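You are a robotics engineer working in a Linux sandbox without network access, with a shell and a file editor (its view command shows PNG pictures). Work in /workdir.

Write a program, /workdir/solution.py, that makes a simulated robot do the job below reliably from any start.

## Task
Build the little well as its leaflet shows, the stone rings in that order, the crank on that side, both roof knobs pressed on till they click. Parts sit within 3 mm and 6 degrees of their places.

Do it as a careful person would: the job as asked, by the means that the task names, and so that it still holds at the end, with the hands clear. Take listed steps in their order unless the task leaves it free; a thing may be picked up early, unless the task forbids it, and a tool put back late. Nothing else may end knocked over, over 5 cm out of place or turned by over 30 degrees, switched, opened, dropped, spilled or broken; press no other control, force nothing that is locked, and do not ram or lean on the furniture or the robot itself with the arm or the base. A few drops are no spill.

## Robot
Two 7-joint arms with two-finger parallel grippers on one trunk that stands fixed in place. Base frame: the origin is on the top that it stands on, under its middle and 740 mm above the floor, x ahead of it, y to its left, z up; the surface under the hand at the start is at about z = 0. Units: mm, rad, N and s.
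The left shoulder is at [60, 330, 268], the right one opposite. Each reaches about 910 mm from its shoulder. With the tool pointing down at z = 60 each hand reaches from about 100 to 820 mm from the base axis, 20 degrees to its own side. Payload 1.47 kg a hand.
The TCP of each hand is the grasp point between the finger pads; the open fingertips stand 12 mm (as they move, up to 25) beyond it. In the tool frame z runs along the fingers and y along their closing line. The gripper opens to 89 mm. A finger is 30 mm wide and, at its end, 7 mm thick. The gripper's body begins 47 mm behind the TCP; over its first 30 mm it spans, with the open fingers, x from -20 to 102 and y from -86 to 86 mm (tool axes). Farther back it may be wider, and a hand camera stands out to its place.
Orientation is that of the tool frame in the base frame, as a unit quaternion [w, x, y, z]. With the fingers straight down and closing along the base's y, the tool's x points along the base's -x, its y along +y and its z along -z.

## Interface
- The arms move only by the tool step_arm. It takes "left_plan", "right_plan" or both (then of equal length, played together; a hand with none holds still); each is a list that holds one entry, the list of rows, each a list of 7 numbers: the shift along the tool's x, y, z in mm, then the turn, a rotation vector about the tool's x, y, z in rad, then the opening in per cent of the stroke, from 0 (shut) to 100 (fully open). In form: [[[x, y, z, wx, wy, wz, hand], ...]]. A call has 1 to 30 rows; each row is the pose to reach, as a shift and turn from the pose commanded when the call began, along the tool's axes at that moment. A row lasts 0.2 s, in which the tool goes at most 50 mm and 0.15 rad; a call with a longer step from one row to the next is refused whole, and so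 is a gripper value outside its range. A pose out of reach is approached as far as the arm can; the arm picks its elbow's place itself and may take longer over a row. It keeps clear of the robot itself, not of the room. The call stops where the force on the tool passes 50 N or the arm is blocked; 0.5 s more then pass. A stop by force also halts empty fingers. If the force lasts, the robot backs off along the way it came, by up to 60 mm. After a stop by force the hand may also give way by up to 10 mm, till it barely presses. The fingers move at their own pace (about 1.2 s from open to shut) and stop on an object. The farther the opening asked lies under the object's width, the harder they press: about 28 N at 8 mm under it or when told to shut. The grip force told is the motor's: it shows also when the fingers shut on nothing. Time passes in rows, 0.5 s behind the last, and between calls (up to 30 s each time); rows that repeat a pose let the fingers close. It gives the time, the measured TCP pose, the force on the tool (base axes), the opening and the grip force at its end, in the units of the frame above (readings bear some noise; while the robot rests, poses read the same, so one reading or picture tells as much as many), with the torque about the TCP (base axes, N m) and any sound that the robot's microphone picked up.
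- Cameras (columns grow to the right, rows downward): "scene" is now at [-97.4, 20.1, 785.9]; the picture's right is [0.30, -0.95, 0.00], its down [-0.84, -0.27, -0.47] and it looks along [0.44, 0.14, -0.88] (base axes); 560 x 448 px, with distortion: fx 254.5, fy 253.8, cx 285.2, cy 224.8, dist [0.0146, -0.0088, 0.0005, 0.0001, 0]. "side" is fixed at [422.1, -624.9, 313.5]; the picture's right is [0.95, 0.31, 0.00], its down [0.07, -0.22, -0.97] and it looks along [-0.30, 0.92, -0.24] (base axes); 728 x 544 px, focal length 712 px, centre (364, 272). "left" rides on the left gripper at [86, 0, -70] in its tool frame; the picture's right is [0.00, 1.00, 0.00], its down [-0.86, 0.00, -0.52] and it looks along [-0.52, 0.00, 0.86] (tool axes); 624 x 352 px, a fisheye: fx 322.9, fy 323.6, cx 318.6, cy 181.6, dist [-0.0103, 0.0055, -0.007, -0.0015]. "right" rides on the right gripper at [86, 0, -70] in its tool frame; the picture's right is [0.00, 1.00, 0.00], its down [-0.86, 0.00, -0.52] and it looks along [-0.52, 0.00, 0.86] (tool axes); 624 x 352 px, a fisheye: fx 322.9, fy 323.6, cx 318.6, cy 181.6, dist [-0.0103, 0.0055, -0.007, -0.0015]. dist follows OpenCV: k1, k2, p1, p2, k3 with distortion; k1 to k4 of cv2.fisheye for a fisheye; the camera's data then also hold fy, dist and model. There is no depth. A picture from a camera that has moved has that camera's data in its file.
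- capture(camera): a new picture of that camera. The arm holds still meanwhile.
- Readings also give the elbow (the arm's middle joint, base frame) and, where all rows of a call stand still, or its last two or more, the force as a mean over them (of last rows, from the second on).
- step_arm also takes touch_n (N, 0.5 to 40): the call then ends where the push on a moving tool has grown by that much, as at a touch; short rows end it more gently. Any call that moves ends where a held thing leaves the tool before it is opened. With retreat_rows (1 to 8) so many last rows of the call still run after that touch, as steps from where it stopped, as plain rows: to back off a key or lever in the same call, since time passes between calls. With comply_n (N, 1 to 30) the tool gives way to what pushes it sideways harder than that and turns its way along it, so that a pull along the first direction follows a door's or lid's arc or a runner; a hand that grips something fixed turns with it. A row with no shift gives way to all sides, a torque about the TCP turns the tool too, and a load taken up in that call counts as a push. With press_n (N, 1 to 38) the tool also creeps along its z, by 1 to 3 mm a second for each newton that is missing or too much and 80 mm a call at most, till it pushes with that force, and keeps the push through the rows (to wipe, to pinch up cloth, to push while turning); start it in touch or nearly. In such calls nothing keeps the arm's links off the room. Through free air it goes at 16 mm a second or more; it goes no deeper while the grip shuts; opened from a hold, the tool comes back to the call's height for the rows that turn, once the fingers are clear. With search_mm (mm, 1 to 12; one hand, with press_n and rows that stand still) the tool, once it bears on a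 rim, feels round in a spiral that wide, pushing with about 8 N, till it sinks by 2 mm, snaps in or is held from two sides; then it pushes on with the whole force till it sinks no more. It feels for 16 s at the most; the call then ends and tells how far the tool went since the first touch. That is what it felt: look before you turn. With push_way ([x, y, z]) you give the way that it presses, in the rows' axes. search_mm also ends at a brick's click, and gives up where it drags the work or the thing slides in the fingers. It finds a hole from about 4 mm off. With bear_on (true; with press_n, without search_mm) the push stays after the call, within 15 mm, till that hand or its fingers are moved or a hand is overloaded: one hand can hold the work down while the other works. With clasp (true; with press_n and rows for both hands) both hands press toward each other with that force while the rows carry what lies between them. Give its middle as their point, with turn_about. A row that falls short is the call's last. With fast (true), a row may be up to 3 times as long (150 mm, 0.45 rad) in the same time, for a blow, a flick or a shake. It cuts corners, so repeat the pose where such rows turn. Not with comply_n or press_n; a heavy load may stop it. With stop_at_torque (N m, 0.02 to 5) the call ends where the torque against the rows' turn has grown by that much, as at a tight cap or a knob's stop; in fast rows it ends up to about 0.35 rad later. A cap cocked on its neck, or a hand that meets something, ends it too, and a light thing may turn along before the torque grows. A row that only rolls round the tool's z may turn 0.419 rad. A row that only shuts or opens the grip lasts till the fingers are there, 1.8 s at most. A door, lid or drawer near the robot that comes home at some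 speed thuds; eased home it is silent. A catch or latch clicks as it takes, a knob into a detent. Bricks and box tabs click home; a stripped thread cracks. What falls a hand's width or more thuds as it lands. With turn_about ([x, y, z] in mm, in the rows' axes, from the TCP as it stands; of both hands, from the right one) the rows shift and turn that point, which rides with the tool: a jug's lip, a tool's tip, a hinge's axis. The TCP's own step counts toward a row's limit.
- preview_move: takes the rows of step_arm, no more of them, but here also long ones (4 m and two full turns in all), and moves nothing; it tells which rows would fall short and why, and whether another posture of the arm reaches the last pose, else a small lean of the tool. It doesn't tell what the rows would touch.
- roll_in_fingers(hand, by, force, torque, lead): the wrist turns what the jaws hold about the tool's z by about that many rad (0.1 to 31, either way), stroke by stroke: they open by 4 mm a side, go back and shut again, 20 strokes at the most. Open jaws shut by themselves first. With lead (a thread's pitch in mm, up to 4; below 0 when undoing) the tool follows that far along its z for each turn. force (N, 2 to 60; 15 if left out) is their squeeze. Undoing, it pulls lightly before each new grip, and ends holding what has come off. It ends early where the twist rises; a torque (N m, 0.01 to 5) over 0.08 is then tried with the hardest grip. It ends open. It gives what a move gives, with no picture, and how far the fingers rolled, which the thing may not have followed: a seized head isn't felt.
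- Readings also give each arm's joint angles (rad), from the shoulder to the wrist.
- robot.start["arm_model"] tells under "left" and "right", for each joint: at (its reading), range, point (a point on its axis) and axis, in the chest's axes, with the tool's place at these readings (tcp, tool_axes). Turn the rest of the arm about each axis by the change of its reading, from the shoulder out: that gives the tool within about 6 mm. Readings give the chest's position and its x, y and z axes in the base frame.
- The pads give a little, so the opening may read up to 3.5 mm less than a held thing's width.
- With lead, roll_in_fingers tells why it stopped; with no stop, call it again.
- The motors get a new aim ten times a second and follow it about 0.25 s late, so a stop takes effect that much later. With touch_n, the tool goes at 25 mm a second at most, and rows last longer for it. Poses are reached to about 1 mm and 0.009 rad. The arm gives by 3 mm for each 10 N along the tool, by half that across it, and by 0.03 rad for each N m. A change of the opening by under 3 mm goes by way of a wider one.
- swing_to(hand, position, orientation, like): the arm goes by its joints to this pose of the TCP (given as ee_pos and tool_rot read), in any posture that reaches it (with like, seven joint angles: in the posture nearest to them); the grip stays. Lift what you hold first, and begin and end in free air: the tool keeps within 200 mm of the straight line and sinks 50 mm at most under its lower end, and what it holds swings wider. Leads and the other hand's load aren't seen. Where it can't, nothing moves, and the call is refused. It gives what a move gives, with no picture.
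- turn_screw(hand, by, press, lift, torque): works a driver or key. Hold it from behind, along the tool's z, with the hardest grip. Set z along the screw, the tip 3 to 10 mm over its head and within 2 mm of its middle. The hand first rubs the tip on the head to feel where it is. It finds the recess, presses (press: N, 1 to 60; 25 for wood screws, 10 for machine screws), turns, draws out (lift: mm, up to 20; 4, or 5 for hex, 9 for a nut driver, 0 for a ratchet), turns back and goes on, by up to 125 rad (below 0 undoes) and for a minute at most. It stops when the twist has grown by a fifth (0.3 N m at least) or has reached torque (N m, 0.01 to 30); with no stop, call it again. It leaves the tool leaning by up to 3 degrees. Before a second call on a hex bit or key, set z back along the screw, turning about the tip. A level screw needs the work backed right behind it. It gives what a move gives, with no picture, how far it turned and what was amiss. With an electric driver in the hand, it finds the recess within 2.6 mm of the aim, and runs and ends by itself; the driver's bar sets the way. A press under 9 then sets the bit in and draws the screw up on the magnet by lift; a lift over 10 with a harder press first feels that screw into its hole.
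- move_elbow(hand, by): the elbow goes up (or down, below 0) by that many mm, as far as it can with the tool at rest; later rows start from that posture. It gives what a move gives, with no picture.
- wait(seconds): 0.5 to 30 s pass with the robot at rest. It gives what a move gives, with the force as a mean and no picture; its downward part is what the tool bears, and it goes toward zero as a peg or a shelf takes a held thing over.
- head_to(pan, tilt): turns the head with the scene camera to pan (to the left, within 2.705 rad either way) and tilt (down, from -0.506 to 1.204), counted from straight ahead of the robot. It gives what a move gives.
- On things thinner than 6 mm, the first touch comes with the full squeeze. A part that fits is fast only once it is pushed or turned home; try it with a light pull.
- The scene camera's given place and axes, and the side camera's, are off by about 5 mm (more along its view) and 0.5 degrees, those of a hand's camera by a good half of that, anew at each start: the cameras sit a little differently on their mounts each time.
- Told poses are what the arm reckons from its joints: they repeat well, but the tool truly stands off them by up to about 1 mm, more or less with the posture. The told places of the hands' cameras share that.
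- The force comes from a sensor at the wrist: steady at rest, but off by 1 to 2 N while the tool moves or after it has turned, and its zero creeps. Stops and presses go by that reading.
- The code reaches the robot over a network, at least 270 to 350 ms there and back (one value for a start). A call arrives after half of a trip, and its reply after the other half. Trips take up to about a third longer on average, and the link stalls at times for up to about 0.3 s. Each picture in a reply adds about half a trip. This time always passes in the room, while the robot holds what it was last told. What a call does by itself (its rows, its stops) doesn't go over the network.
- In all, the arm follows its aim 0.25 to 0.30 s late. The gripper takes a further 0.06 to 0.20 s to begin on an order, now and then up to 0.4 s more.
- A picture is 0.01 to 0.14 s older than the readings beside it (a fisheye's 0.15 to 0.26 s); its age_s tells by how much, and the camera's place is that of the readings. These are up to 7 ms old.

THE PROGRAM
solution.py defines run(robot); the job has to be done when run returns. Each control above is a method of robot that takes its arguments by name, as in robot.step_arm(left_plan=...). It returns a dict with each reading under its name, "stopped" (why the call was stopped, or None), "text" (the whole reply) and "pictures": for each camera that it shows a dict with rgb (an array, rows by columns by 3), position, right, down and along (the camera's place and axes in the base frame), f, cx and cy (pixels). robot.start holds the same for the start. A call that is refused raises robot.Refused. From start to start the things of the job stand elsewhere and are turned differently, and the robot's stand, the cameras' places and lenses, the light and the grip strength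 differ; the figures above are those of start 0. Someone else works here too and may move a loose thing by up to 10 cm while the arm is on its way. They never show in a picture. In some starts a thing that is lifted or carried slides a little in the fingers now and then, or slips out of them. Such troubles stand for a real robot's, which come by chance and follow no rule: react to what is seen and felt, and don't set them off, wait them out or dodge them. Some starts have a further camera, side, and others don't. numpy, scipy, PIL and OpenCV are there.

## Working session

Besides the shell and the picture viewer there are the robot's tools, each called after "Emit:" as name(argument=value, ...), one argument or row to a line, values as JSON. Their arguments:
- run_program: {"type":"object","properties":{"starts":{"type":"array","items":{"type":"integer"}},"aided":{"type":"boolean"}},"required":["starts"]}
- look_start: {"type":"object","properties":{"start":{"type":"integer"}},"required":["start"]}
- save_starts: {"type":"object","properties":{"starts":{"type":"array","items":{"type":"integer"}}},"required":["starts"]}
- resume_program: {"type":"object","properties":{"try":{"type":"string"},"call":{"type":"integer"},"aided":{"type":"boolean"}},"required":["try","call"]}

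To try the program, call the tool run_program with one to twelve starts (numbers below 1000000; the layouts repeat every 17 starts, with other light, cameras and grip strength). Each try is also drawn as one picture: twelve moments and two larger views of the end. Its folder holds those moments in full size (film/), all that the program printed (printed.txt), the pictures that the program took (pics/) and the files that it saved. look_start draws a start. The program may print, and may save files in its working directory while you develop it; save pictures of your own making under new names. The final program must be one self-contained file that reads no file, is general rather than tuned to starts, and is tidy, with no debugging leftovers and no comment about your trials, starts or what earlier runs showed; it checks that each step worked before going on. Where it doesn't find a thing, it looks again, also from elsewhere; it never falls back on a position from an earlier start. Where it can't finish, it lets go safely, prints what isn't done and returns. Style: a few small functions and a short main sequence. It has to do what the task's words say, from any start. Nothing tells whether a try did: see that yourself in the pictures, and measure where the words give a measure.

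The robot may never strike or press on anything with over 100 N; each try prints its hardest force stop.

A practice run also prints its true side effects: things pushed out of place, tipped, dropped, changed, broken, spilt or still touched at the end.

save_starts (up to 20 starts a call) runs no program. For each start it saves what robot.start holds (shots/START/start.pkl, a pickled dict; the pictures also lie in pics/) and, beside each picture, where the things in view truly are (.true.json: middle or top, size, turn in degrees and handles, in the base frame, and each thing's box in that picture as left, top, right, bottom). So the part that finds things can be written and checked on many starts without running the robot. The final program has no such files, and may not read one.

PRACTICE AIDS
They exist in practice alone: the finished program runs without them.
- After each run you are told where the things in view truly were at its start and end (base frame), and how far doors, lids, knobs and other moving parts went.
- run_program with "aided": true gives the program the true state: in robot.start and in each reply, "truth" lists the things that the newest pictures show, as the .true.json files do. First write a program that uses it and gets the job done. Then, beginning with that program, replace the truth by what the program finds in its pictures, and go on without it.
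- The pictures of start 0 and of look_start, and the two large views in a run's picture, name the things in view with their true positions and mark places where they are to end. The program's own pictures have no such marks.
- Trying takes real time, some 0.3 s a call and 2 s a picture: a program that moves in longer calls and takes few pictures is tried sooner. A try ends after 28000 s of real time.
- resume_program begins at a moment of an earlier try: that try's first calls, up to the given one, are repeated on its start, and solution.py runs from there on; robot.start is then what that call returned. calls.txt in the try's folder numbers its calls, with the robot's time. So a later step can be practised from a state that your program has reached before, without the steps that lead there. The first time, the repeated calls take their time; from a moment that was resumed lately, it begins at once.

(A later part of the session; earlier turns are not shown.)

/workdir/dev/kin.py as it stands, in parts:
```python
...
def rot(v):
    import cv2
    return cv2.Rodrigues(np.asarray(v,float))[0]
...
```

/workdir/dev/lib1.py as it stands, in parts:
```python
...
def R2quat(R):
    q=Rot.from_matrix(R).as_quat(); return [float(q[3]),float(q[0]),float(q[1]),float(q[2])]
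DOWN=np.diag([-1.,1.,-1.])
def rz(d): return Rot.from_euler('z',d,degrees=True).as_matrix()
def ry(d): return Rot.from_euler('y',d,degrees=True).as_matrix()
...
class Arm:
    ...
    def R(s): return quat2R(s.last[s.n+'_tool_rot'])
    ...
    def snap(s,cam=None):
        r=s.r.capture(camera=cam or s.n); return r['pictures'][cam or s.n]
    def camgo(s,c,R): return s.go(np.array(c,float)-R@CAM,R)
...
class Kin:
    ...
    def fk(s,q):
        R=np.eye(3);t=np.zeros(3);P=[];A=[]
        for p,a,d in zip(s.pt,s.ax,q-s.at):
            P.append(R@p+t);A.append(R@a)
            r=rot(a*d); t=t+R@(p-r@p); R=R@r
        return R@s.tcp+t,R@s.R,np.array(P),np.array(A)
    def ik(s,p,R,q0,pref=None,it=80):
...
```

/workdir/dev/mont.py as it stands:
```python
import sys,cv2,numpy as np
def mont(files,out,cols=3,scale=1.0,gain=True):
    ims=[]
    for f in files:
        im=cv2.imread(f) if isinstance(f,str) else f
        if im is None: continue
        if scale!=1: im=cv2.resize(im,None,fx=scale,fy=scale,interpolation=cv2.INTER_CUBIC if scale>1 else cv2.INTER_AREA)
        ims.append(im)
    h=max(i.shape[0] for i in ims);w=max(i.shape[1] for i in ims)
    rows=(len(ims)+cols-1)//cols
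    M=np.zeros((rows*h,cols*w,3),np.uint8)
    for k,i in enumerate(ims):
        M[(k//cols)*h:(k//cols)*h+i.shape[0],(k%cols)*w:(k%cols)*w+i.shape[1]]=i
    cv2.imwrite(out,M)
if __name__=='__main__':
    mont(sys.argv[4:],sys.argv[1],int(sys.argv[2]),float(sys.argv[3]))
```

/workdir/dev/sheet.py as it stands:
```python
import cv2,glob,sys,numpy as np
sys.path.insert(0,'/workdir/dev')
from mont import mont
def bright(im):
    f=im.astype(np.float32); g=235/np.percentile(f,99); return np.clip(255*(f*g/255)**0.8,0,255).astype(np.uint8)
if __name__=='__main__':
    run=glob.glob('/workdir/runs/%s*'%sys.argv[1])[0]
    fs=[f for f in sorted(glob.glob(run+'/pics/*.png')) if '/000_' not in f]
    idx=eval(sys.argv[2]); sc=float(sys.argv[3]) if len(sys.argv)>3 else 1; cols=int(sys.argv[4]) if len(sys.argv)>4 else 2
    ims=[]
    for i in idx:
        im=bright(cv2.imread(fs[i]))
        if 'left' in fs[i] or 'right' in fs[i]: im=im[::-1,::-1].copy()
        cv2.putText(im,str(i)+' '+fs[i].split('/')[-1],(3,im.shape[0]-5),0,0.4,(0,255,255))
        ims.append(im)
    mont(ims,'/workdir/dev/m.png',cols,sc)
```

```bash
cd /workdir; head -50 runs/004_start16/printed.txt | sed 's/left hand would fall short: row 1//; s/(1 is at the shoulder)//; s/no clear posture reaches the last pose from here/NONE/' | grep -v -e chest -e '^$' | cut -c1-190; cat runs/004_start16/calls.txt | head -4;  python3 dev/sheet.py 004 "range(0,12)" 1 3
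```

```text
swing [ 0.95 -0.5  -0.49  2.39 -0.24  1.21 -0.97] 5.684341886080802e-16 [0.525, -0.375, -0.305, 2.293, -0.122, 1.208, -2.581] [424.8 265.1 263. ] 1.6 stopped (left hand): the arm was blocked
 1.194, -2.489]
right_elbow: [125.0, -290.0, 556.0]
the left forearm leant on something, up to 22 N
swing [ 2.34 -1.74 -0.8   2.25 -1.18  2.27 -3.02] 0.1808347881116892 [0.398, -0.377, -0.188, 2.297, -0.066, 1.215, -2.545] [421.3 262.4 266.5] 3.9 stopped (left hand): the arm was blocked (f
 1.194, -2.489]
right_elbow: [125.0, -290.0, 556.0]
the left forearm leant on something, up to 56 N
swing [ 0.32 -0.44  0.05  2.4   0.02  1.18  0.36] 7.869614992650588e-16 [0.293, -0.443, 0.079, 2.402, 0.038, 1.178, 0.347] [379.8 200.1 249.8] 8.3 None 4.235446214675903
int angles: [0.361, 0.084, 0.284, 1.868, -0.026, 1.194, -2.489]
right_elbow: [125.0, -290.0, 556.0]
104 180 0  (row 1: joint 2, 4 at its end ; short by 77.0 mm and 0.0 rad; NONE; it does with the tool turned by [-0.367, 0.367, 0.0] rad about the base axes)
104 180 15  (row 1: the arm would meet the robot's body; short by 12.0 mm and 0.017 rad; NONE; it does with the tool turned by [-0.175, 0.192, 0.052] rad about the base axes)
104 180 30 every row is in reach
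104 90 0  (row 1: joint 2, 4 at its end ; short by 77.0 mm and 0.349 rad; NONE)
104 90 15  (row 1: the arm would meet the robot's body; short by 54.0 mm and 0.244 rad; NONE)
104 90 30  (row 1: the arm would meet the robot's body; short by 51.0 mm and 0.262 rad; NONE)
104 0 0  (row 1: joint 2, 4 at its end ; short by 76.0 mm and 0.698 rad; NONE)
104 0 15  (row 1: the arm would meet the robot's body; short by 44.0 mm and 0.401 rad; NONE; it does with the tool turned by [0.0, 0.524, 0.0] rad about the base axes)
104 0 30  (row 1: the arm would meet the robot's body; short by 27.0 mm and 0.262 rad; NONE; it does with the tool turned by [0.0, 0.262, 0.0] rad about the base axes)
130 180 0  (row 1: joint 2, 4 at its end ; short by 54.0 mm and 0.0 rad; another posture of the arm reaches the last pose)
130 180 15 every row is in reach
130 180 30 every row is in reach
130 90 0  (row 1: joint 2, 4 at its end ; short by 53.0 mm and 0.244 rad; NONE)
130 90 15  (row 1: the arm would meet the robot's body; short by 22.0 mm and 0.105 rad; NONE; it does with the tool turned by [0.0, 0.524, 0.0] rad about the base axes)
130 90 30  (row 1: the arm would meet the robot's body; short by 15.0 mm and 0.07 rad; NONE; it does with the tool turned by [0.0, 0.262, 0.0] rad about the base axes)
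130 0 0  (row 1: joint 2, 4 at its end ; short by 53.0 mm and 0.506 rad; NONE; it does with the tool turned by [0.0, 0.524, 0.0] rad about the base axes)
130 0 15  (row 1: the arm would meet the robot's body; short by 29.0 mm and 0.297 rad; NONE; it does with the tool turned by [0.0, 0.262, 0.0] rad about the base axes)
130 0 30 every row is in reach
160 180 0  (row 1: joint 2, 4 at its end ; short by 21.0 mm and 0.0 rad; another posture of the arm reaches the last pose)
160 180 15 every row is in reach
160 180 30 every row is in reach
160 90 0  (row 1: joint 2, 4 at its end ; short by 20.0 mm and 0.087 rad; NONE; it does with the tool turned by [-0.192, 0.192, 0.0] rad about the base axes)
160 90 15 every row is in reach
160 90 30 every row is in reach
160 0 0  (row 1: the arm would meet the robot's body; short by 33.0 mm and 0.332 rad; NONE; it does with the tool turned by [0.0, 0.262, 0.0] rad about the base axes)
160 0 15 every row is in reach
160 0 30 every row is in reach
200 180 0 every row is in reach
200 180 15 every row is in reach
200 180 30 every row is in reach
1 1.6 s swing_to
2 3.9 s swing_to
3 8.3 s swing_to
4 8.6 s preview_move
```

View /workdir/dev/m.png

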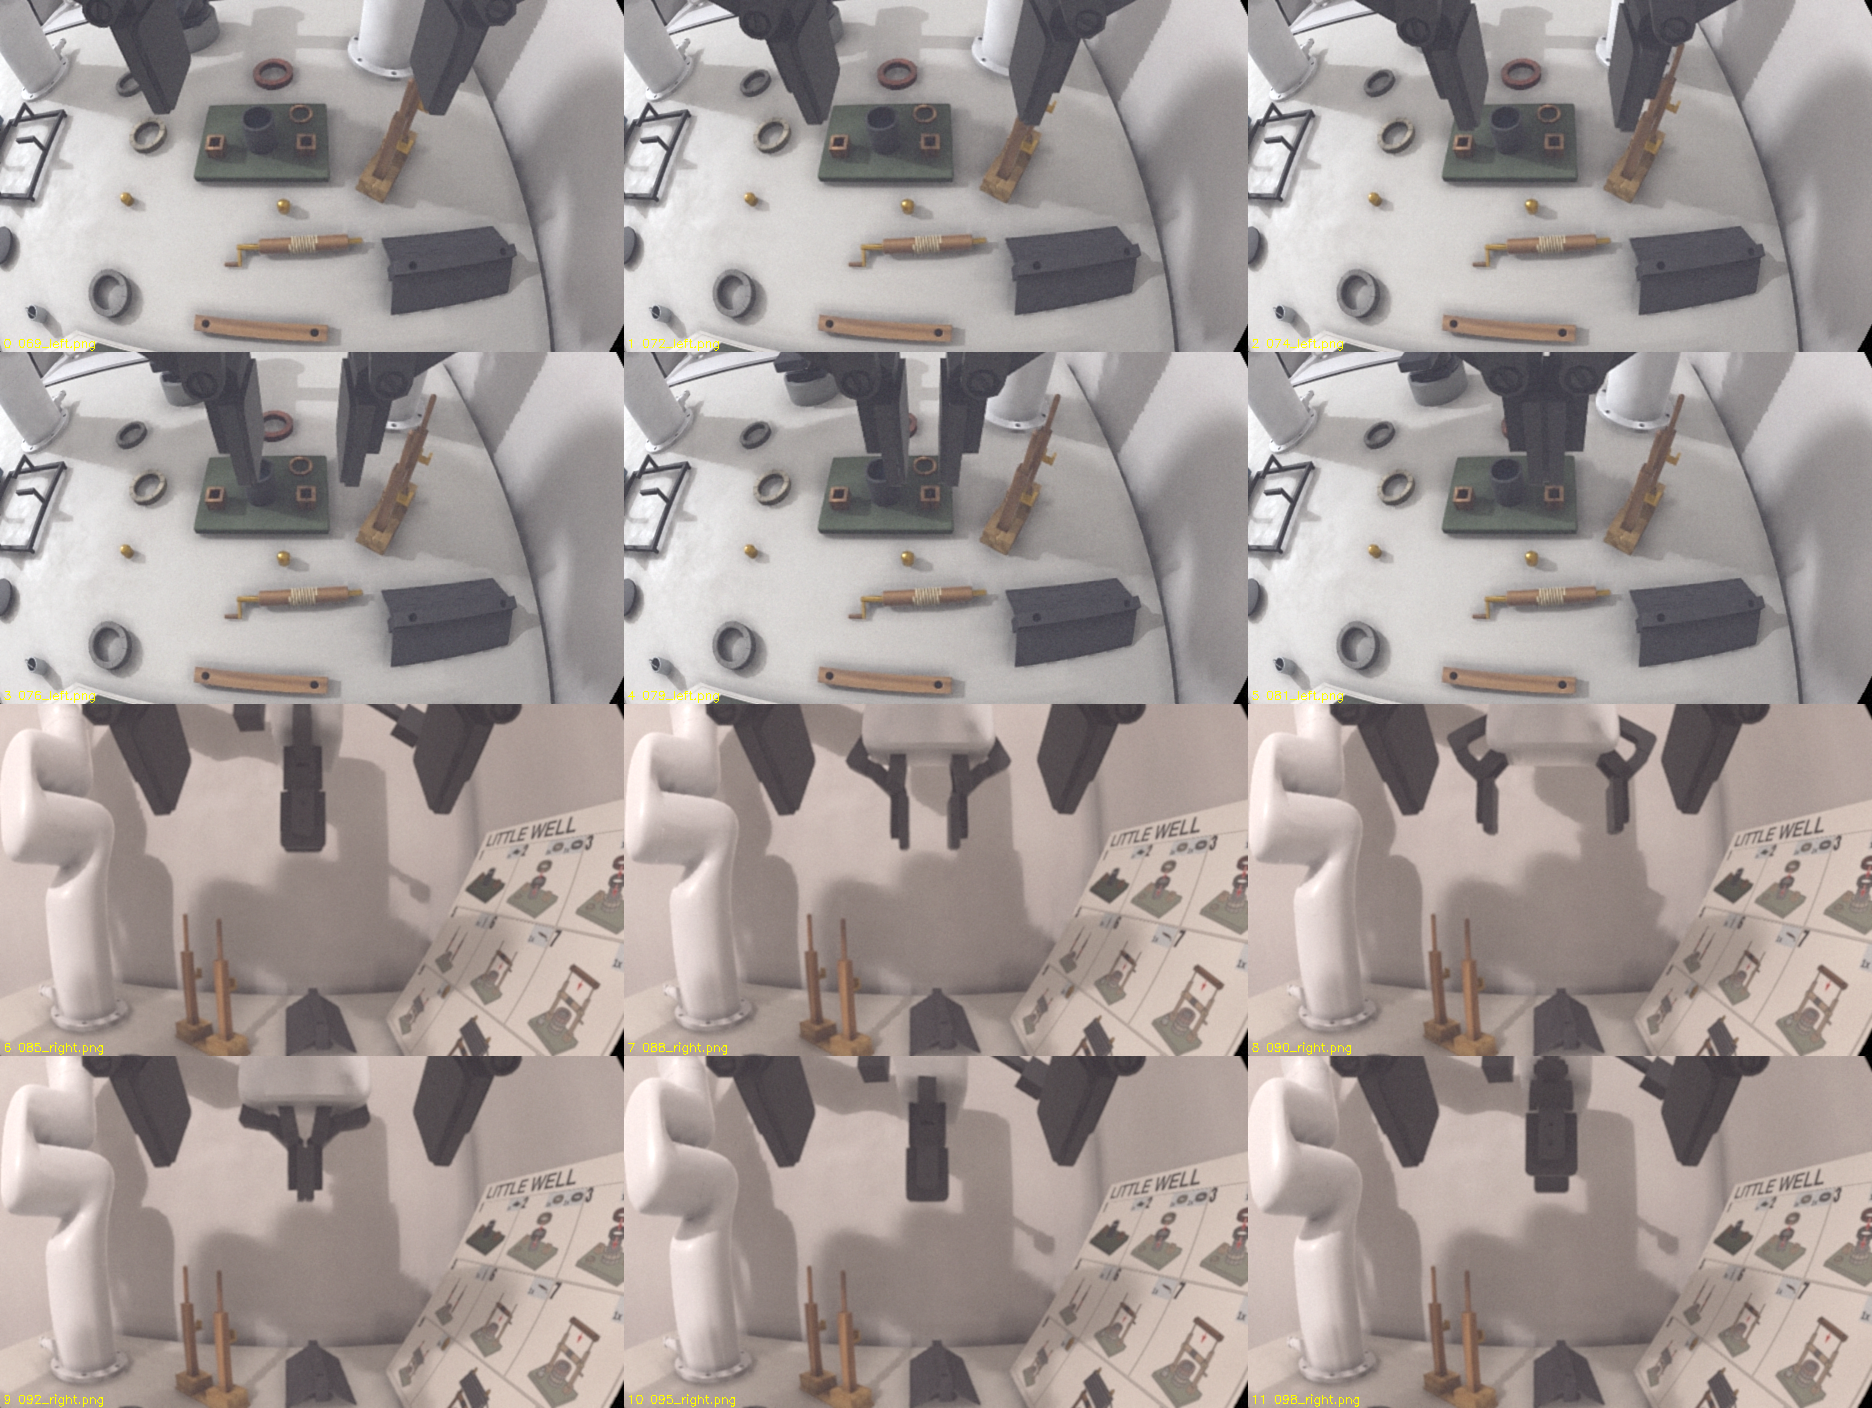

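```bash
cd /workdir
cat > dev/cam.py <<'E'
import numpy as np,cv2,json,glob,pickle
class Cam:
    def __init__(s,p):
        s.rgb=p['rgb']; s.c=np.array(p['position'],float); s.R=np.array([p['right'],p['down'],p['along']],float).T
        s.f=np.array([p['f'],p.get('fy',p['f'])]); s.pp=np.array([p['cx'],p['cy']]); s.k=np.array(p.get('dist',[0]*5),float); s.fish=p.get('model')=='fisheye'
    def proj(s,X):
        Y=(np.asarray(X,float)-s.c)@s.R
        if s.fish:
            r=np.hypot(Y[...,0],Y[...,1])+1e-9; t=np.arctan2(r,Y[...,2]); t=np.minimum(t,1.4); t2=t*t
            d=t*(1+t2*(s.k[0]+t2*(s.k[1]+t2*(s.k[2]+t2*s.k[3]))))
            return Y[...,:2]*(d/r)[...,None]*s.f+s.pp
        x=Y[...,:2]/np.maximum(Y[...,2:],1e-3); r2=np.minimum((x*x).sum(-1),3)
        return x*(1+r2*(s.k[0]+r2*s.k[1]))[...,None]*s.f+s.pp
    def ray(s,uv):
        x=(np.asarray(uv,float)-s.pp)/s.f; d=np.linalg.norm(x,axis=-1)+1e-9; t=d.copy()
        for _ in range(8):
            t2=t*t
            t=d/(1+t2*(s.k[0]+t2*(s.k[1]+t2*(s.k[2]+t2*s.k[3])))) if s.fish else d/(1+t2*(s.k[0]+t2*s.k[1]))
        if not s.fish: t=np.arctan(t)
        return np.concatenate([x*(np.sin(t)/d)[...,None],np.cos(t)[...,None]],-1)@s.R.T
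    def onz(s,uv,z):
        r=s.ray(uv); return s.c+r*((z-s.c[2])/r[...,2])[...,None]
    def warp(s,X):
        uv=s.proj(X).astype(np.float32); return cv2.remap(s.rgb,uv[...,0],uv[...,1],cv2.INTER_LINEAR)
def load(f):
    p=json.load(open(f[:-4]+'.json')); p['rgb']=cv2.imread(f)[...,::-1].copy(); return p
def pics(run):
    r=glob.glob('/workdir/runs/%s*'%run)[0]
    return [load(f) for f in sorted(glob.glob(r+'/pics/*.png')) if '/000_' not in f]
def start(s): return pickle.load(open(f'/workdir/shots/{s}/start.pkl','rb'))
E
cd dev; python3 - <<'E'
from cam import *
from mont import mont
from sheet import bright
ims=[]
for s in range(17):
    d=start(s); C=Cam(d['pictures']['scene'])
    y0=950 if s==1 else 750
    x,y=np.meshgrid(np.arange(800,-200,-2.5),np.arange(y0,y0-750,-2.5),indexing='ij')
    im=bright(C.warp(np.stack([x,y,0*x],-1))[...,::-1].copy())
    for yy in range(y0-50,y0-400,-100):
        u=int((y0-yy)/2.5); cv2.line(im,(u,0),(u,400),(0,255,255),1); cv2.putText(im,str(yy),(u-10,390),0,0.35,(0,255,255))
    cv2.putText(im,str(s),(5,20),0,0.7,(0,255,255)); ims.append(im)
mont(ims,'m.png',6)
E
```

```text
(no output)
```

View /workdir/dev/m.png

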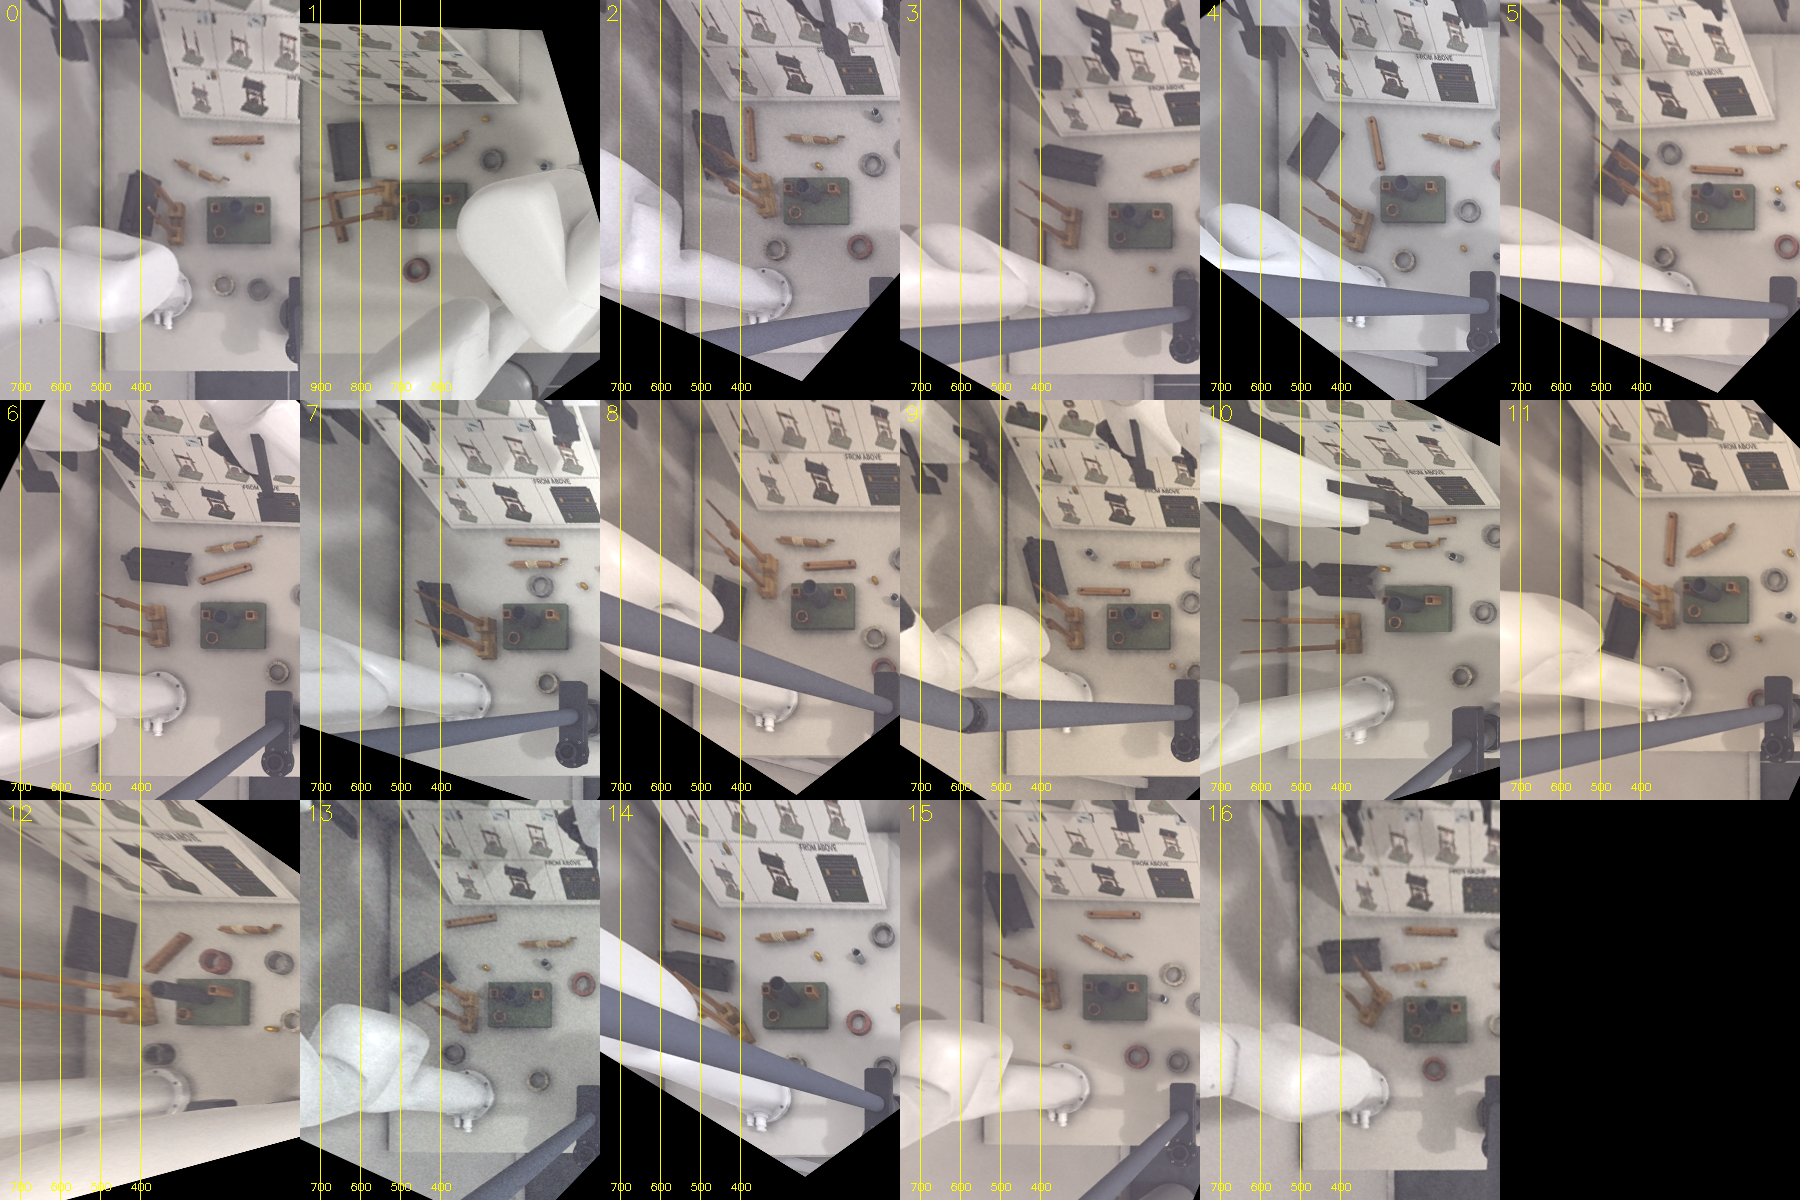

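```bash
cd /workdir
cat dev/lib1.py > solution.py; cat >> solution.py <<'E'
def run(robot):
    np.set_printoptions(precision=2,suppress=True,linewidth=200)
    L=Arm(robot,'left'); Rr=Arm(robot,'right'); K=Kin(robot.start,'left'); KR=Kin(robot.start,'right')
    print(robot.start['left_joint angles'])
    def joints(A,K,q):
        p,R,_,_=K.fk(np.array(q,float))
        try:
            A.last=robot.swing_to(hand=A.n,position=list(map(float,p)),orientation=R2quat(R),like=list(map(float,q)))
            print('swing',q,A.last[A.n+'_joint angles'],A.p,A.last['clock'],A.last['stopped'])
        except robot.Refused as x: print('refused',x,q)
    q,e=KR.ik(np.array([200,-100,560.]),rz(100)@ry(-59)@DOWN,np.array([0.3,-0.5,0,2.0,1,0.5,1])); print(q,e)
    joints(Rr,KR,q)
    def both():
        Rr.snap(); print('Q',L.last['left_joint angles'])
    joints(L,K,[-1.57,0,0,1.9,0,1.2,0]); both()
    joints(L,K,[-1.57,0,0,1.2,0,1.2,0]); both()
    joints(L,K,[-1.57,-0.3,0,0.9,0,1.2,0]); both()
    joints(L,K,[-0.8,-0.3,0,1.5,0,1.57,0]); both()
    joints(L,K,[0,-0.3,0,1.8,0,1.57,0]); both()
    joints(L,K,[0,-0.3,0,2.3,0,1.27,0]); both()
    q,e=KR.ik(np.array([350,150,400.]),rz(90)@ry(-59)@DOWN,q); joints(Rr,KR,q); both()
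    joints(L,K,[0,-0.3,0,2.3,0,1.27,1.57]); both()
    joints(L,K,[-1.2,-0.3,0,2.3,0,1.27,0.37]); both()
E
```

```text
(no output)
```

Emit:
run_program(
  starts=[1],
)

```text
start 1: the program ran to its end; ended at 34 s after 19 calls; force stops 1, the hardest at 50 N; side effects: none; picture: runs/005_start1/film.png
truly, at the start (base frame, mm): grey stone ring middle [269.0, 329.0, 6.0], turned 140.0 degrees; cream stone ring middle [81.0, 432.0, 6.0], turned -8.0 degrees; grey stone ring middle [398.0, 460.0, 6.0], turned -7.0 degrees; red stone ring middle [126.0, 646.0, 6.0], turned -107.0 degrees; well post middle [271.0, 723.0, 84.0], turned 176.0 degrees; well post middle [331.0, 719.0, 84.0], turned 176.0 degrees; windlass middle [429.0, 578.0, 6.0], turned -62.0 degrees; tie beam middle [257.0, 842.0, 5.0], turned 13.0 degrees; well roof middle [419.0, 812.0, 18.0], turned 8.0 degrees; toy pail middle [384.0, 322.0, 17.0], turned -105.0 degrees; roof knob middle [431.0, 704.0, 9.0], turned 125.0 degrees; roof knob middle [500.0, 475.0, 9.0], turned 139.0 degrees; gas ring middle [346.0, -40.0, 42.0], turned -90.0 degrees; burner crown middle [456.0, 125.0, 11.0], turned -20.0 degrees; pan support middle [301.0, 175.0, 25.0], turned 92.0 degrees; gas ring leaflet middle [630.0, -40.0, 133.0], turned -90.0 degrees
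truly, at the end (base frame, mm): grey stone ring middle [269.0, 329.0, 6.0], turned 140.0 degrees; cream stone ring middle [81.0, 432.0, 6.0], turned -8.0 degrees; grey stone ring middle [398.0, 460.0, 6.0], turned -7.0 degrees; red stone ring middle [126.0, 646.0, 6.0], turned -107.0 degrees; well post middle [271.0, 723.0, 84.0], turned 176.0 degrees; well post middle [331.0, 719.0, 84.0], turned 176.0 degrees; windlass middle [429.0, 578.0, 6.0], turned -62.0 degrees; tie beam middle [257.0, 842.0, 5.0], turned 13.0 degrees; well roof middle [419.0, 812.0, 18.0], turned 8.0 degrees; toy pail middle [384.0, 322.0, 17.0], turned -105.0 degrees; roof knob middle [431.0, 704.0, 9.0], turned 125.0 degrees; roof knob middle [500.0, 475.0, 9.0], turned 139.0 degrees; well base middle [286.0, 600.0, 30.0], turned -90.0 degrees; post block middle [301.0, 715.0, 12.0], turned 86.0 degrees; pan support middle [301.0, 175.0, 25.0], turned 92.0 degrees; burner crown middle [456.0, 125.0, 11.0], turned -20.0 degrees
[-1.51, -0.267, -0.035, 2.039, -0.009, 1.368, 1.6]
[ 0.44 -0.92 -0.13  2.18  0.9   1.61  1.92] 4.2368582882086796e-16
swing [ 0.44 -0.92 -0.13  2.18  0.9   1.61  1.92] [0.796, -0.456, -0.358, 1.754, -2.323, -1.482, -1.227] [ 199.7 -100.6  559.7] 4.3 None
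swing [-1.57, 0, 0, 1.9, 0, 1.2, 0] [-1.382, -0.003, -0.188, 1.904, 0.002, 1.194, -0.002] [ 61.  818.2 280.5] 7.1 None
Q [-1.382, -0.003, -0.188, 1.904, 0.002, 1.194, -0.002]
swing [-1.57, 0, 0, 1.2, 0, 1.2, 0] [-1.356, -0.014, -0.211, 1.663, -0.007, 1.19, 0.005] [ 60.2 871.9 399.1] 9.2 stopped (left hand): the force on the tool passed its limit at 50 N (the readings are from after the stop); the commanded pose is now the measured one
Q [-1.356, -0.014, -0.211, 1.663, -0.007, 1.19, 0.005]
swing [-1.57, -0.3, 0, 0.9, 0, 1.2, 0] [-1.564, -0.3, 0.0, 0.899, -0.009, 1.203, 0.005] [ 60.5 679.8 908.1] 11.6 None
Q [-1.564, -0.3, 0.0, 0.899, -0.009, 1.203, 0.005]
swing [-0.8, -0.3, 0, 1.5, 0, 1.57, 0] [-0.789, -0.3, -0.009, 1.497, -0.005, 1.571, 0.003] [348.7 628.5 558.4] 14.8 None
Q [-0.789, -0.3, -0.009, 1.497, -0.005, 1.571, 0.003]
swing [0, -0.3, 0, 1.8, 0, 1.57, 0] [-0.003, -0.302, 0.003, 1.801, 0.0, 1.567, 0.002] [453.3 330.6 424.6] 18.1 None
Q [-0.003, -0.302, 0.003, 1.801, 0.0, 1.567, 0.002]
swing [0, -0.3, 0, 2.3, 0, 1.27, 0] [-0.003, -0.3, 0.003, 2.3, 0.002, 1.271, 0.003] [410.9 330.  237.1] 21.0 None
Q [-0.003, -0.3, 0.003, 2.3, 0.002, 1.271, 0.003]
swing [ 0.64 -0.21  0.22  2.13  1.19  0.68  1.67] [0.668, -0.209, 0.194, 2.128, 1.18, 0.675, 1.681] [350.2 149.7 399.9] 27.0 None
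Q [-0.003, -0.3, 0.003, 2.3, 0.002, 1.271, 0.003]
swing [0, -0.3, 0, 2.3, 0, 1.27, 1.57] [-0.044, -0.298, 0.037, 2.299, 0.012, 1.271, 1.562] [411.1 330.3 236.9] 30.2 None
Q [-0.044, -0.298, 0.037, 2.299, 0.012, 1.271, 1.562]
swing [-1.2, -0.3, 0, 2.3, 0, 1.27, 0.37] [-1.194, -0.297, -0.009, 2.297, 0.002, 1.271, 0.368] [186.9 657.9 236.7] 33.1 None
Q [-1.194, -0.297, -0.009, 2.297, 0.002, 1.271, 0.368]
```

```bash
cd /workdir/dev
cat > armfit.py <<'E'
from cam import *
from kin import *
from mont import mont
from sheet import bright
# (link index, p0, p1, radius) in zero pose relative to the foot; y outward
CAPS=[(0,(0,0,0),(0,0,170),50),
(1,(0,0,170),(0,35,267),50),(1,(0,35,267),(0,50,267),50),
(2,(0,-45,267),(0,-45,330),50),(2,(0,-45,330),(0,0,440),48),
(3,(0,0,440),(52,-20,560),48),
(4,(52,70,560),(0,70,630),48),(4,(0,70,630),(-25,0,740),45),
(5,(-25,0,740),(-25,0,800),42),(5,(-25,0,800),(-25,50,903),36),
(6,(-25,-10,903),(-101,0,903),42),(6,(-101,0,903),(-101,0,1000),42)]
def frames(K,q):
    def T(q):
        R=np.eye(3);t=np.zeros(3);o=[(R,t)]
        for p,a,d in zip(K.pt,K.ax,q-K.at):
            r=rot(a*d); t=t+R@(p-r@p); R=R@r; o.append((R,t))
        return o
    return [(R@R0.T,t-R@R0.T@t0) for (R,t),(R0,t0) in zip(T(q),T(np.zeros(7)))]
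def draw(im,C,K,q,side=1,sc=1):
    F=frames(K,np.array(q))
    for i,a,b,r in CAPS:
        for s in (0,0.5,1):
            p=(np.array(a)*(1-s)+np.array(b)*s)*[1,side,1]+[60,330*side,0]; p=F[i][0]@p+F[i][1]
            d=p-C.c; u=np.cross(d,[0.1,0,1]);u/=np.linalg.norm(u);v=np.cross(d,u);v/=np.linalg.norm(v)
            t=np.linspace(0,6.283,24)[:,None]
            uv=C.proj(p+r*(u*np.cos(t)+v*np.sin(t)))*sc
            cv2.polylines(im,[uv.astype(np.int32)],True,[(0,0,255),(0,200,0),(255,0,0)][i%3],1)
if __name__=='__main__':
    P=pics('005'); K=Kin(start(1),'left')
    Q=[eval(l[2:]) for l in open(glob.glob('../runs/005*/printed.txt')[0]) if l.startswith('Q ')]
    ims=[]
    for k in (0,2,3,4,6,8):
        C=Cam(P[k]); im=bright(C.rgb[...,::-1].copy()); draw(im,C,K,Q[k]); ims.append(im[::-1,::-1].copy())
    mont(ims,'m.png',2,1.4)
E
python3 armfit.py
```

```text
(no output)
```

View /workdir/dev/m.png

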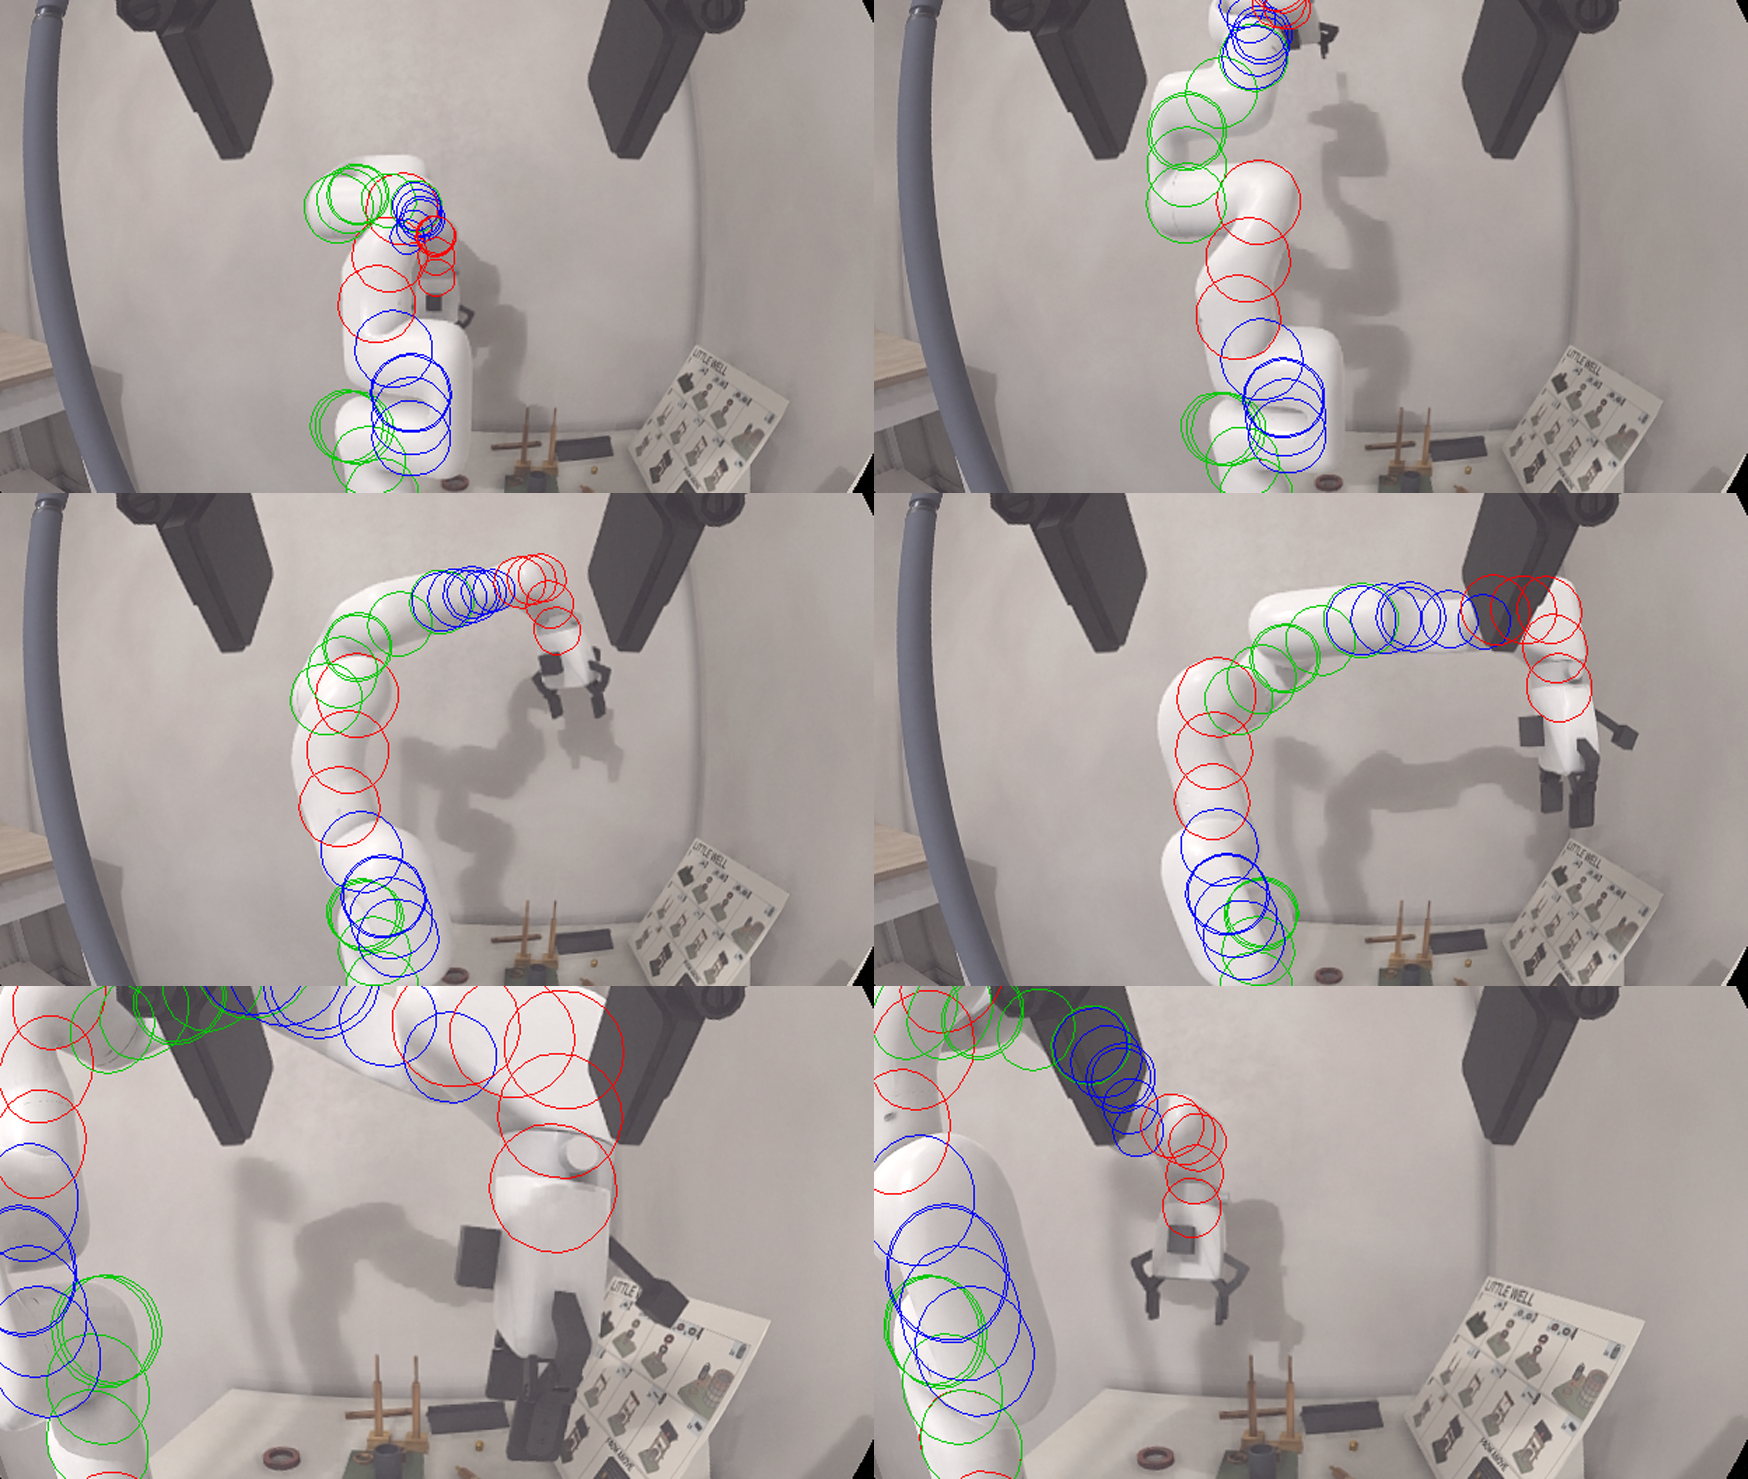

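```bash
cd /workdir/dev; python3 - <<'E'
import re
s=open('armfit.py').read()
a=s.index('CAPS=');b=s.index('def frames')
s=s[:a]+'''CAPS=[(0,(0,0,0),(0,0,170),50),
(1,(0,0,170),(0,10,267),50),
(2,(0,-70,267),(0,-70,365),52),(2,(0,-70,365),(0,0,365),52),(2,(0,0,365),(0,0,440),48),
(3,(0,0,440),(40,-10,560),52),
(4,(52,75,560),(-15,75,660),48),(4,(-15,75,660),(-25,0,660),48),(4,(-25,0,660),(-25,0,740),45),
(5,(-25,0,740),(-25,0,800),42),(5,(-25,0,800),(-25,-55,903),36),
(6,(-25,10,903),(-101,0,903),44),(6,(-101,0,903),(-101,0,1000),42)]
'''+s[b:]
open('armfit.py','w').write(s)
E
python3 - <<'E'
from armfit import *
np.set_printoptions(precision=0,suppress=True)
K=Kin(start(16),'left')
for q in ([0.525,-0.375,-0.305,2.293,-0.122,1.208,-2.581],[0.398,-0.377,-0.188,2.297,-0.066,1.215,-2.545],[0.293,-0.443,0.079,2.402,0.038,1.178,0.347],start(16)['left_joint angles']):
    F=frames(K,np.array(q)); print(q,[round((F[i][0]@(np.array(p)+[60,330,0])+F[i][1])[1]+r) for i,a,b,r in CAPS if i in(3,4) for p in (a,b)])
for s in range(17):
    q=start(s)['left_joint angles'];K=Kin(start(s),'left');F=frames(K,np.array(q)); print(s,max([round((F[i][0]@(np.array(p)+[60,330,0])+F[i][1])[1]+r) for i,a,b,r in CAPS for p in (a,b)]),end='; ')
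# gripper side views
P=pics('004'); ims=[]
D=np.diag([-1.,1,-1]); from lib0 import rz
for k,yaw in ((6,180),(7,90),(8,90),(9,90)):
    C=Cam(P[k]); R=rz(yaw)@D
    a,z=np.meshgrid(np.arange(-110,110,0.5),np.arange(-130,40,0.5))
    X=np.stack([a,0*a,z],-1) if yaw==180 else np.stack([0*a,a,z],-1)
    im=bright(C.warp(X@R.T+[380,200,250])[...,::-1].copy())
    for g in range(-100,110,20): cv2.line(im,((g+110)*2,0),((g+110)*2,400),(0,200,200),1); cv2.putText(im,str(g),((g+110)*2,335),0,0.35,(0,0,255))
    for g in range(-120,40,20): cv2.line(im,(0,(g+130)*2),(440,(g+130)*2),(0,200,200),1); cv2.putText(im,str(g),(0,(g+130)*2),0,0.35,(0,0,255))
    ims.append(im)
mont(ims,'m.png',2,1.5)
E
```

```text
[0.525, -0.375, -0.305, 2.293, -0.122, 1.208, -2.581] [413, 418, 495, 470, 470, 398, 395, 374]
[0.398, -0.377, -0.188, 2.297, -0.066, 1.215, -2.545] [406, 407, 483, 460, 460, 386, 383, 365]
[0.293, -0.443, 0.079, 2.402, 0.038, 1.178, 0.347] [403, 395, 467, 424, 424, 353, 350, 324]
[0.438, -0.349, -0.267, 2.276, -0.098, 1.204, -2.92] [407, 409, 486, 467, 467, 394, 391, 375]
0 486; 1 775; 2 476; 3 465; 4 530; 5 508; 6 484; 7 476; 8 465; 9 401; 10 423; 11 452; 12 524; 13 408; 14 514; 15 501; 16 486; 
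```

View /workdir/dev/m.png

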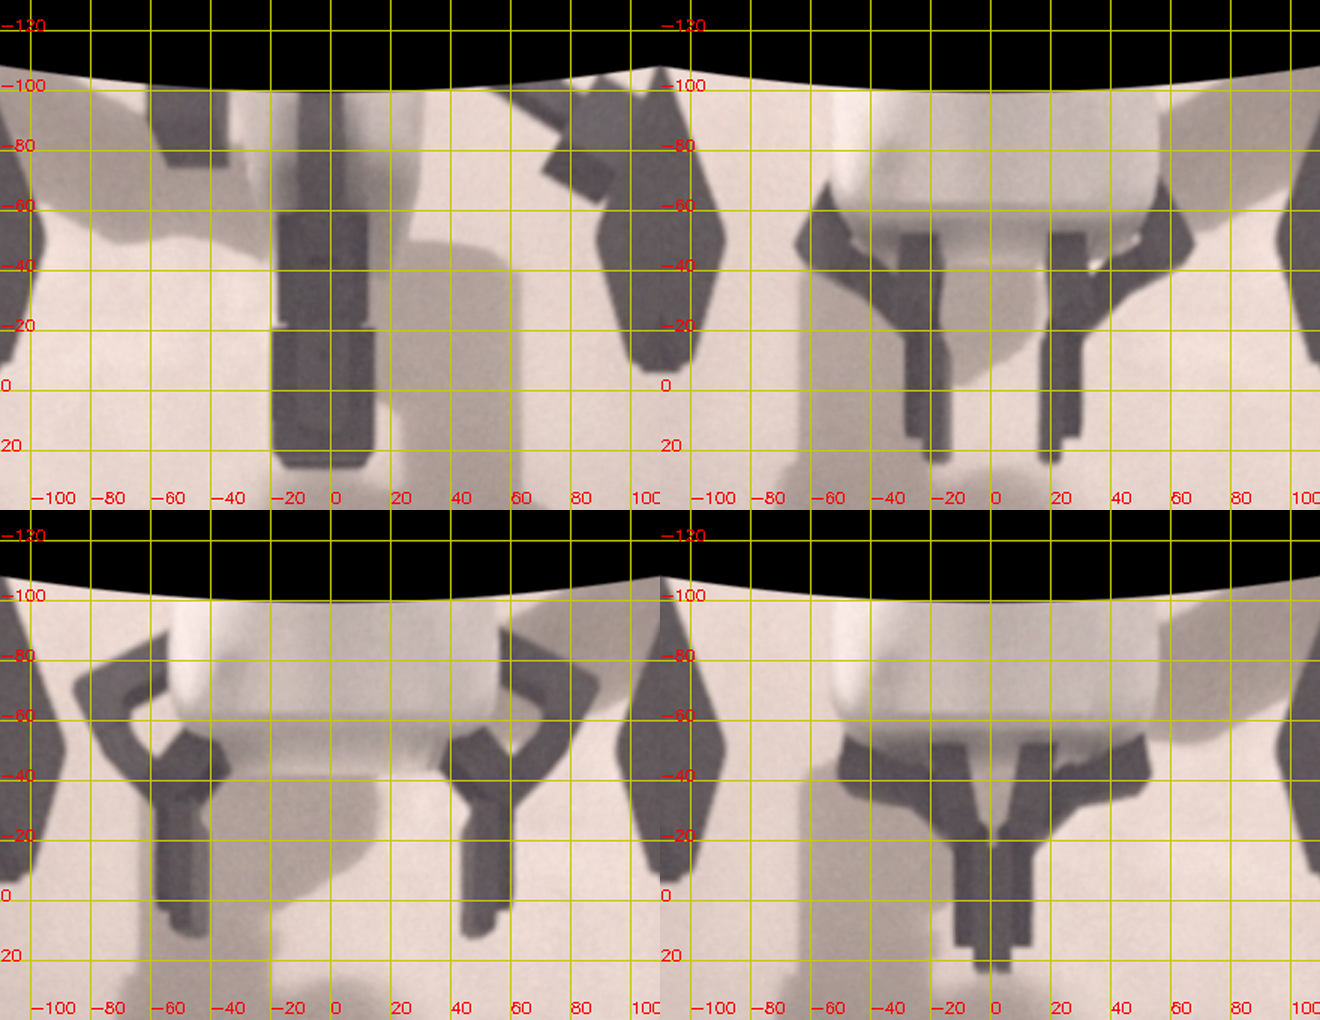

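```bash
cd /workdir/dev
cat > ortho.py <<'E'
from cam import *
from mont import mont
from sheet import bright
def plane(C,o,u,v,ur,vr,px=5,grid=10):
    a,b=np.meshgrid(np.arange(ur[0],ur[1],1/px),np.arange(vr[1],vr[0],-1/px))
    X=np.array(o,float)+a[...,None]*np.array(u)+b[...,None]*np.array(v)
    uv=C.proj(X).astype(np.float32)
    im=bright(cv2.remap(C.rgb,uv[...,0],uv[...,1],cv2.INTER_CUBIC)[...,::-1].copy())
    for g in range(int(np.ceil(ur[0]/grid))*grid,int(ur[1]),grid):
        x=int((g-ur[0])*px); cv2.putText(im,str(g),(x,10),0,0.33,(0,0,255))
        for h in range(int(np.ceil(vr[0]/grid))*grid,int(vr[1]),grid):
            y=int((vr[1]-h)*px); cv2.drawMarker(im,(x,y),(255,255,0),cv2.MARKER_CROSS,5); cv2.putText(im,str(h),(0,y),0,0.33,(0,0,255))
    return im
def stack(ims,out='/workdir/dev/m.png',W=1700):
    x=y=h=0;pl=[]
    for im in ims:
        if x+im.shape[1]>W and x: x=0;y+=h;h=0
        pl.append((x,y));x+=im.shape[1]+4;h=max(h,im.shape[0]+4)
    M=np.zeros((y+h,max(p[0]+i.shape[1] for p,i in zip(pl,ims)),3),np.uint8)
    for (x,y),im in zip(pl,ims): M[y:y+im.shape[0],x:x+im.shape[1]]=im
    cv2.imwrite(out,M)
def ax(d): a=np.radians(d); return np.array([np.cos(a),np.sin(a),0]),np.array([-np.sin(a),np.cos(a),0])
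E
python3 - <<'E'
from ortho import *
P=[Cam(p) for p in pics('003')]
Z=[0,0,1]
ims=[plane(P[1],[286,200,10],*ax(-90),(-85,85),(-62,62),4.5),
plane(P[3],[453,248,8],*ax(-97),(-80,80),(-20,25),5.5),
plane(P[12],[360,345,0],[-1,0,0],Z,(-55,55),(-5,175),3.5),
plane(P[10],[274,450,37],*ax(-9),(-80,80),(-50,50),4.5),
plane(P[6],[392,185,10],*ax(93),(-70,70),(-15,15),5),
]
stack(ims)
E
```

```text
(no output)
```

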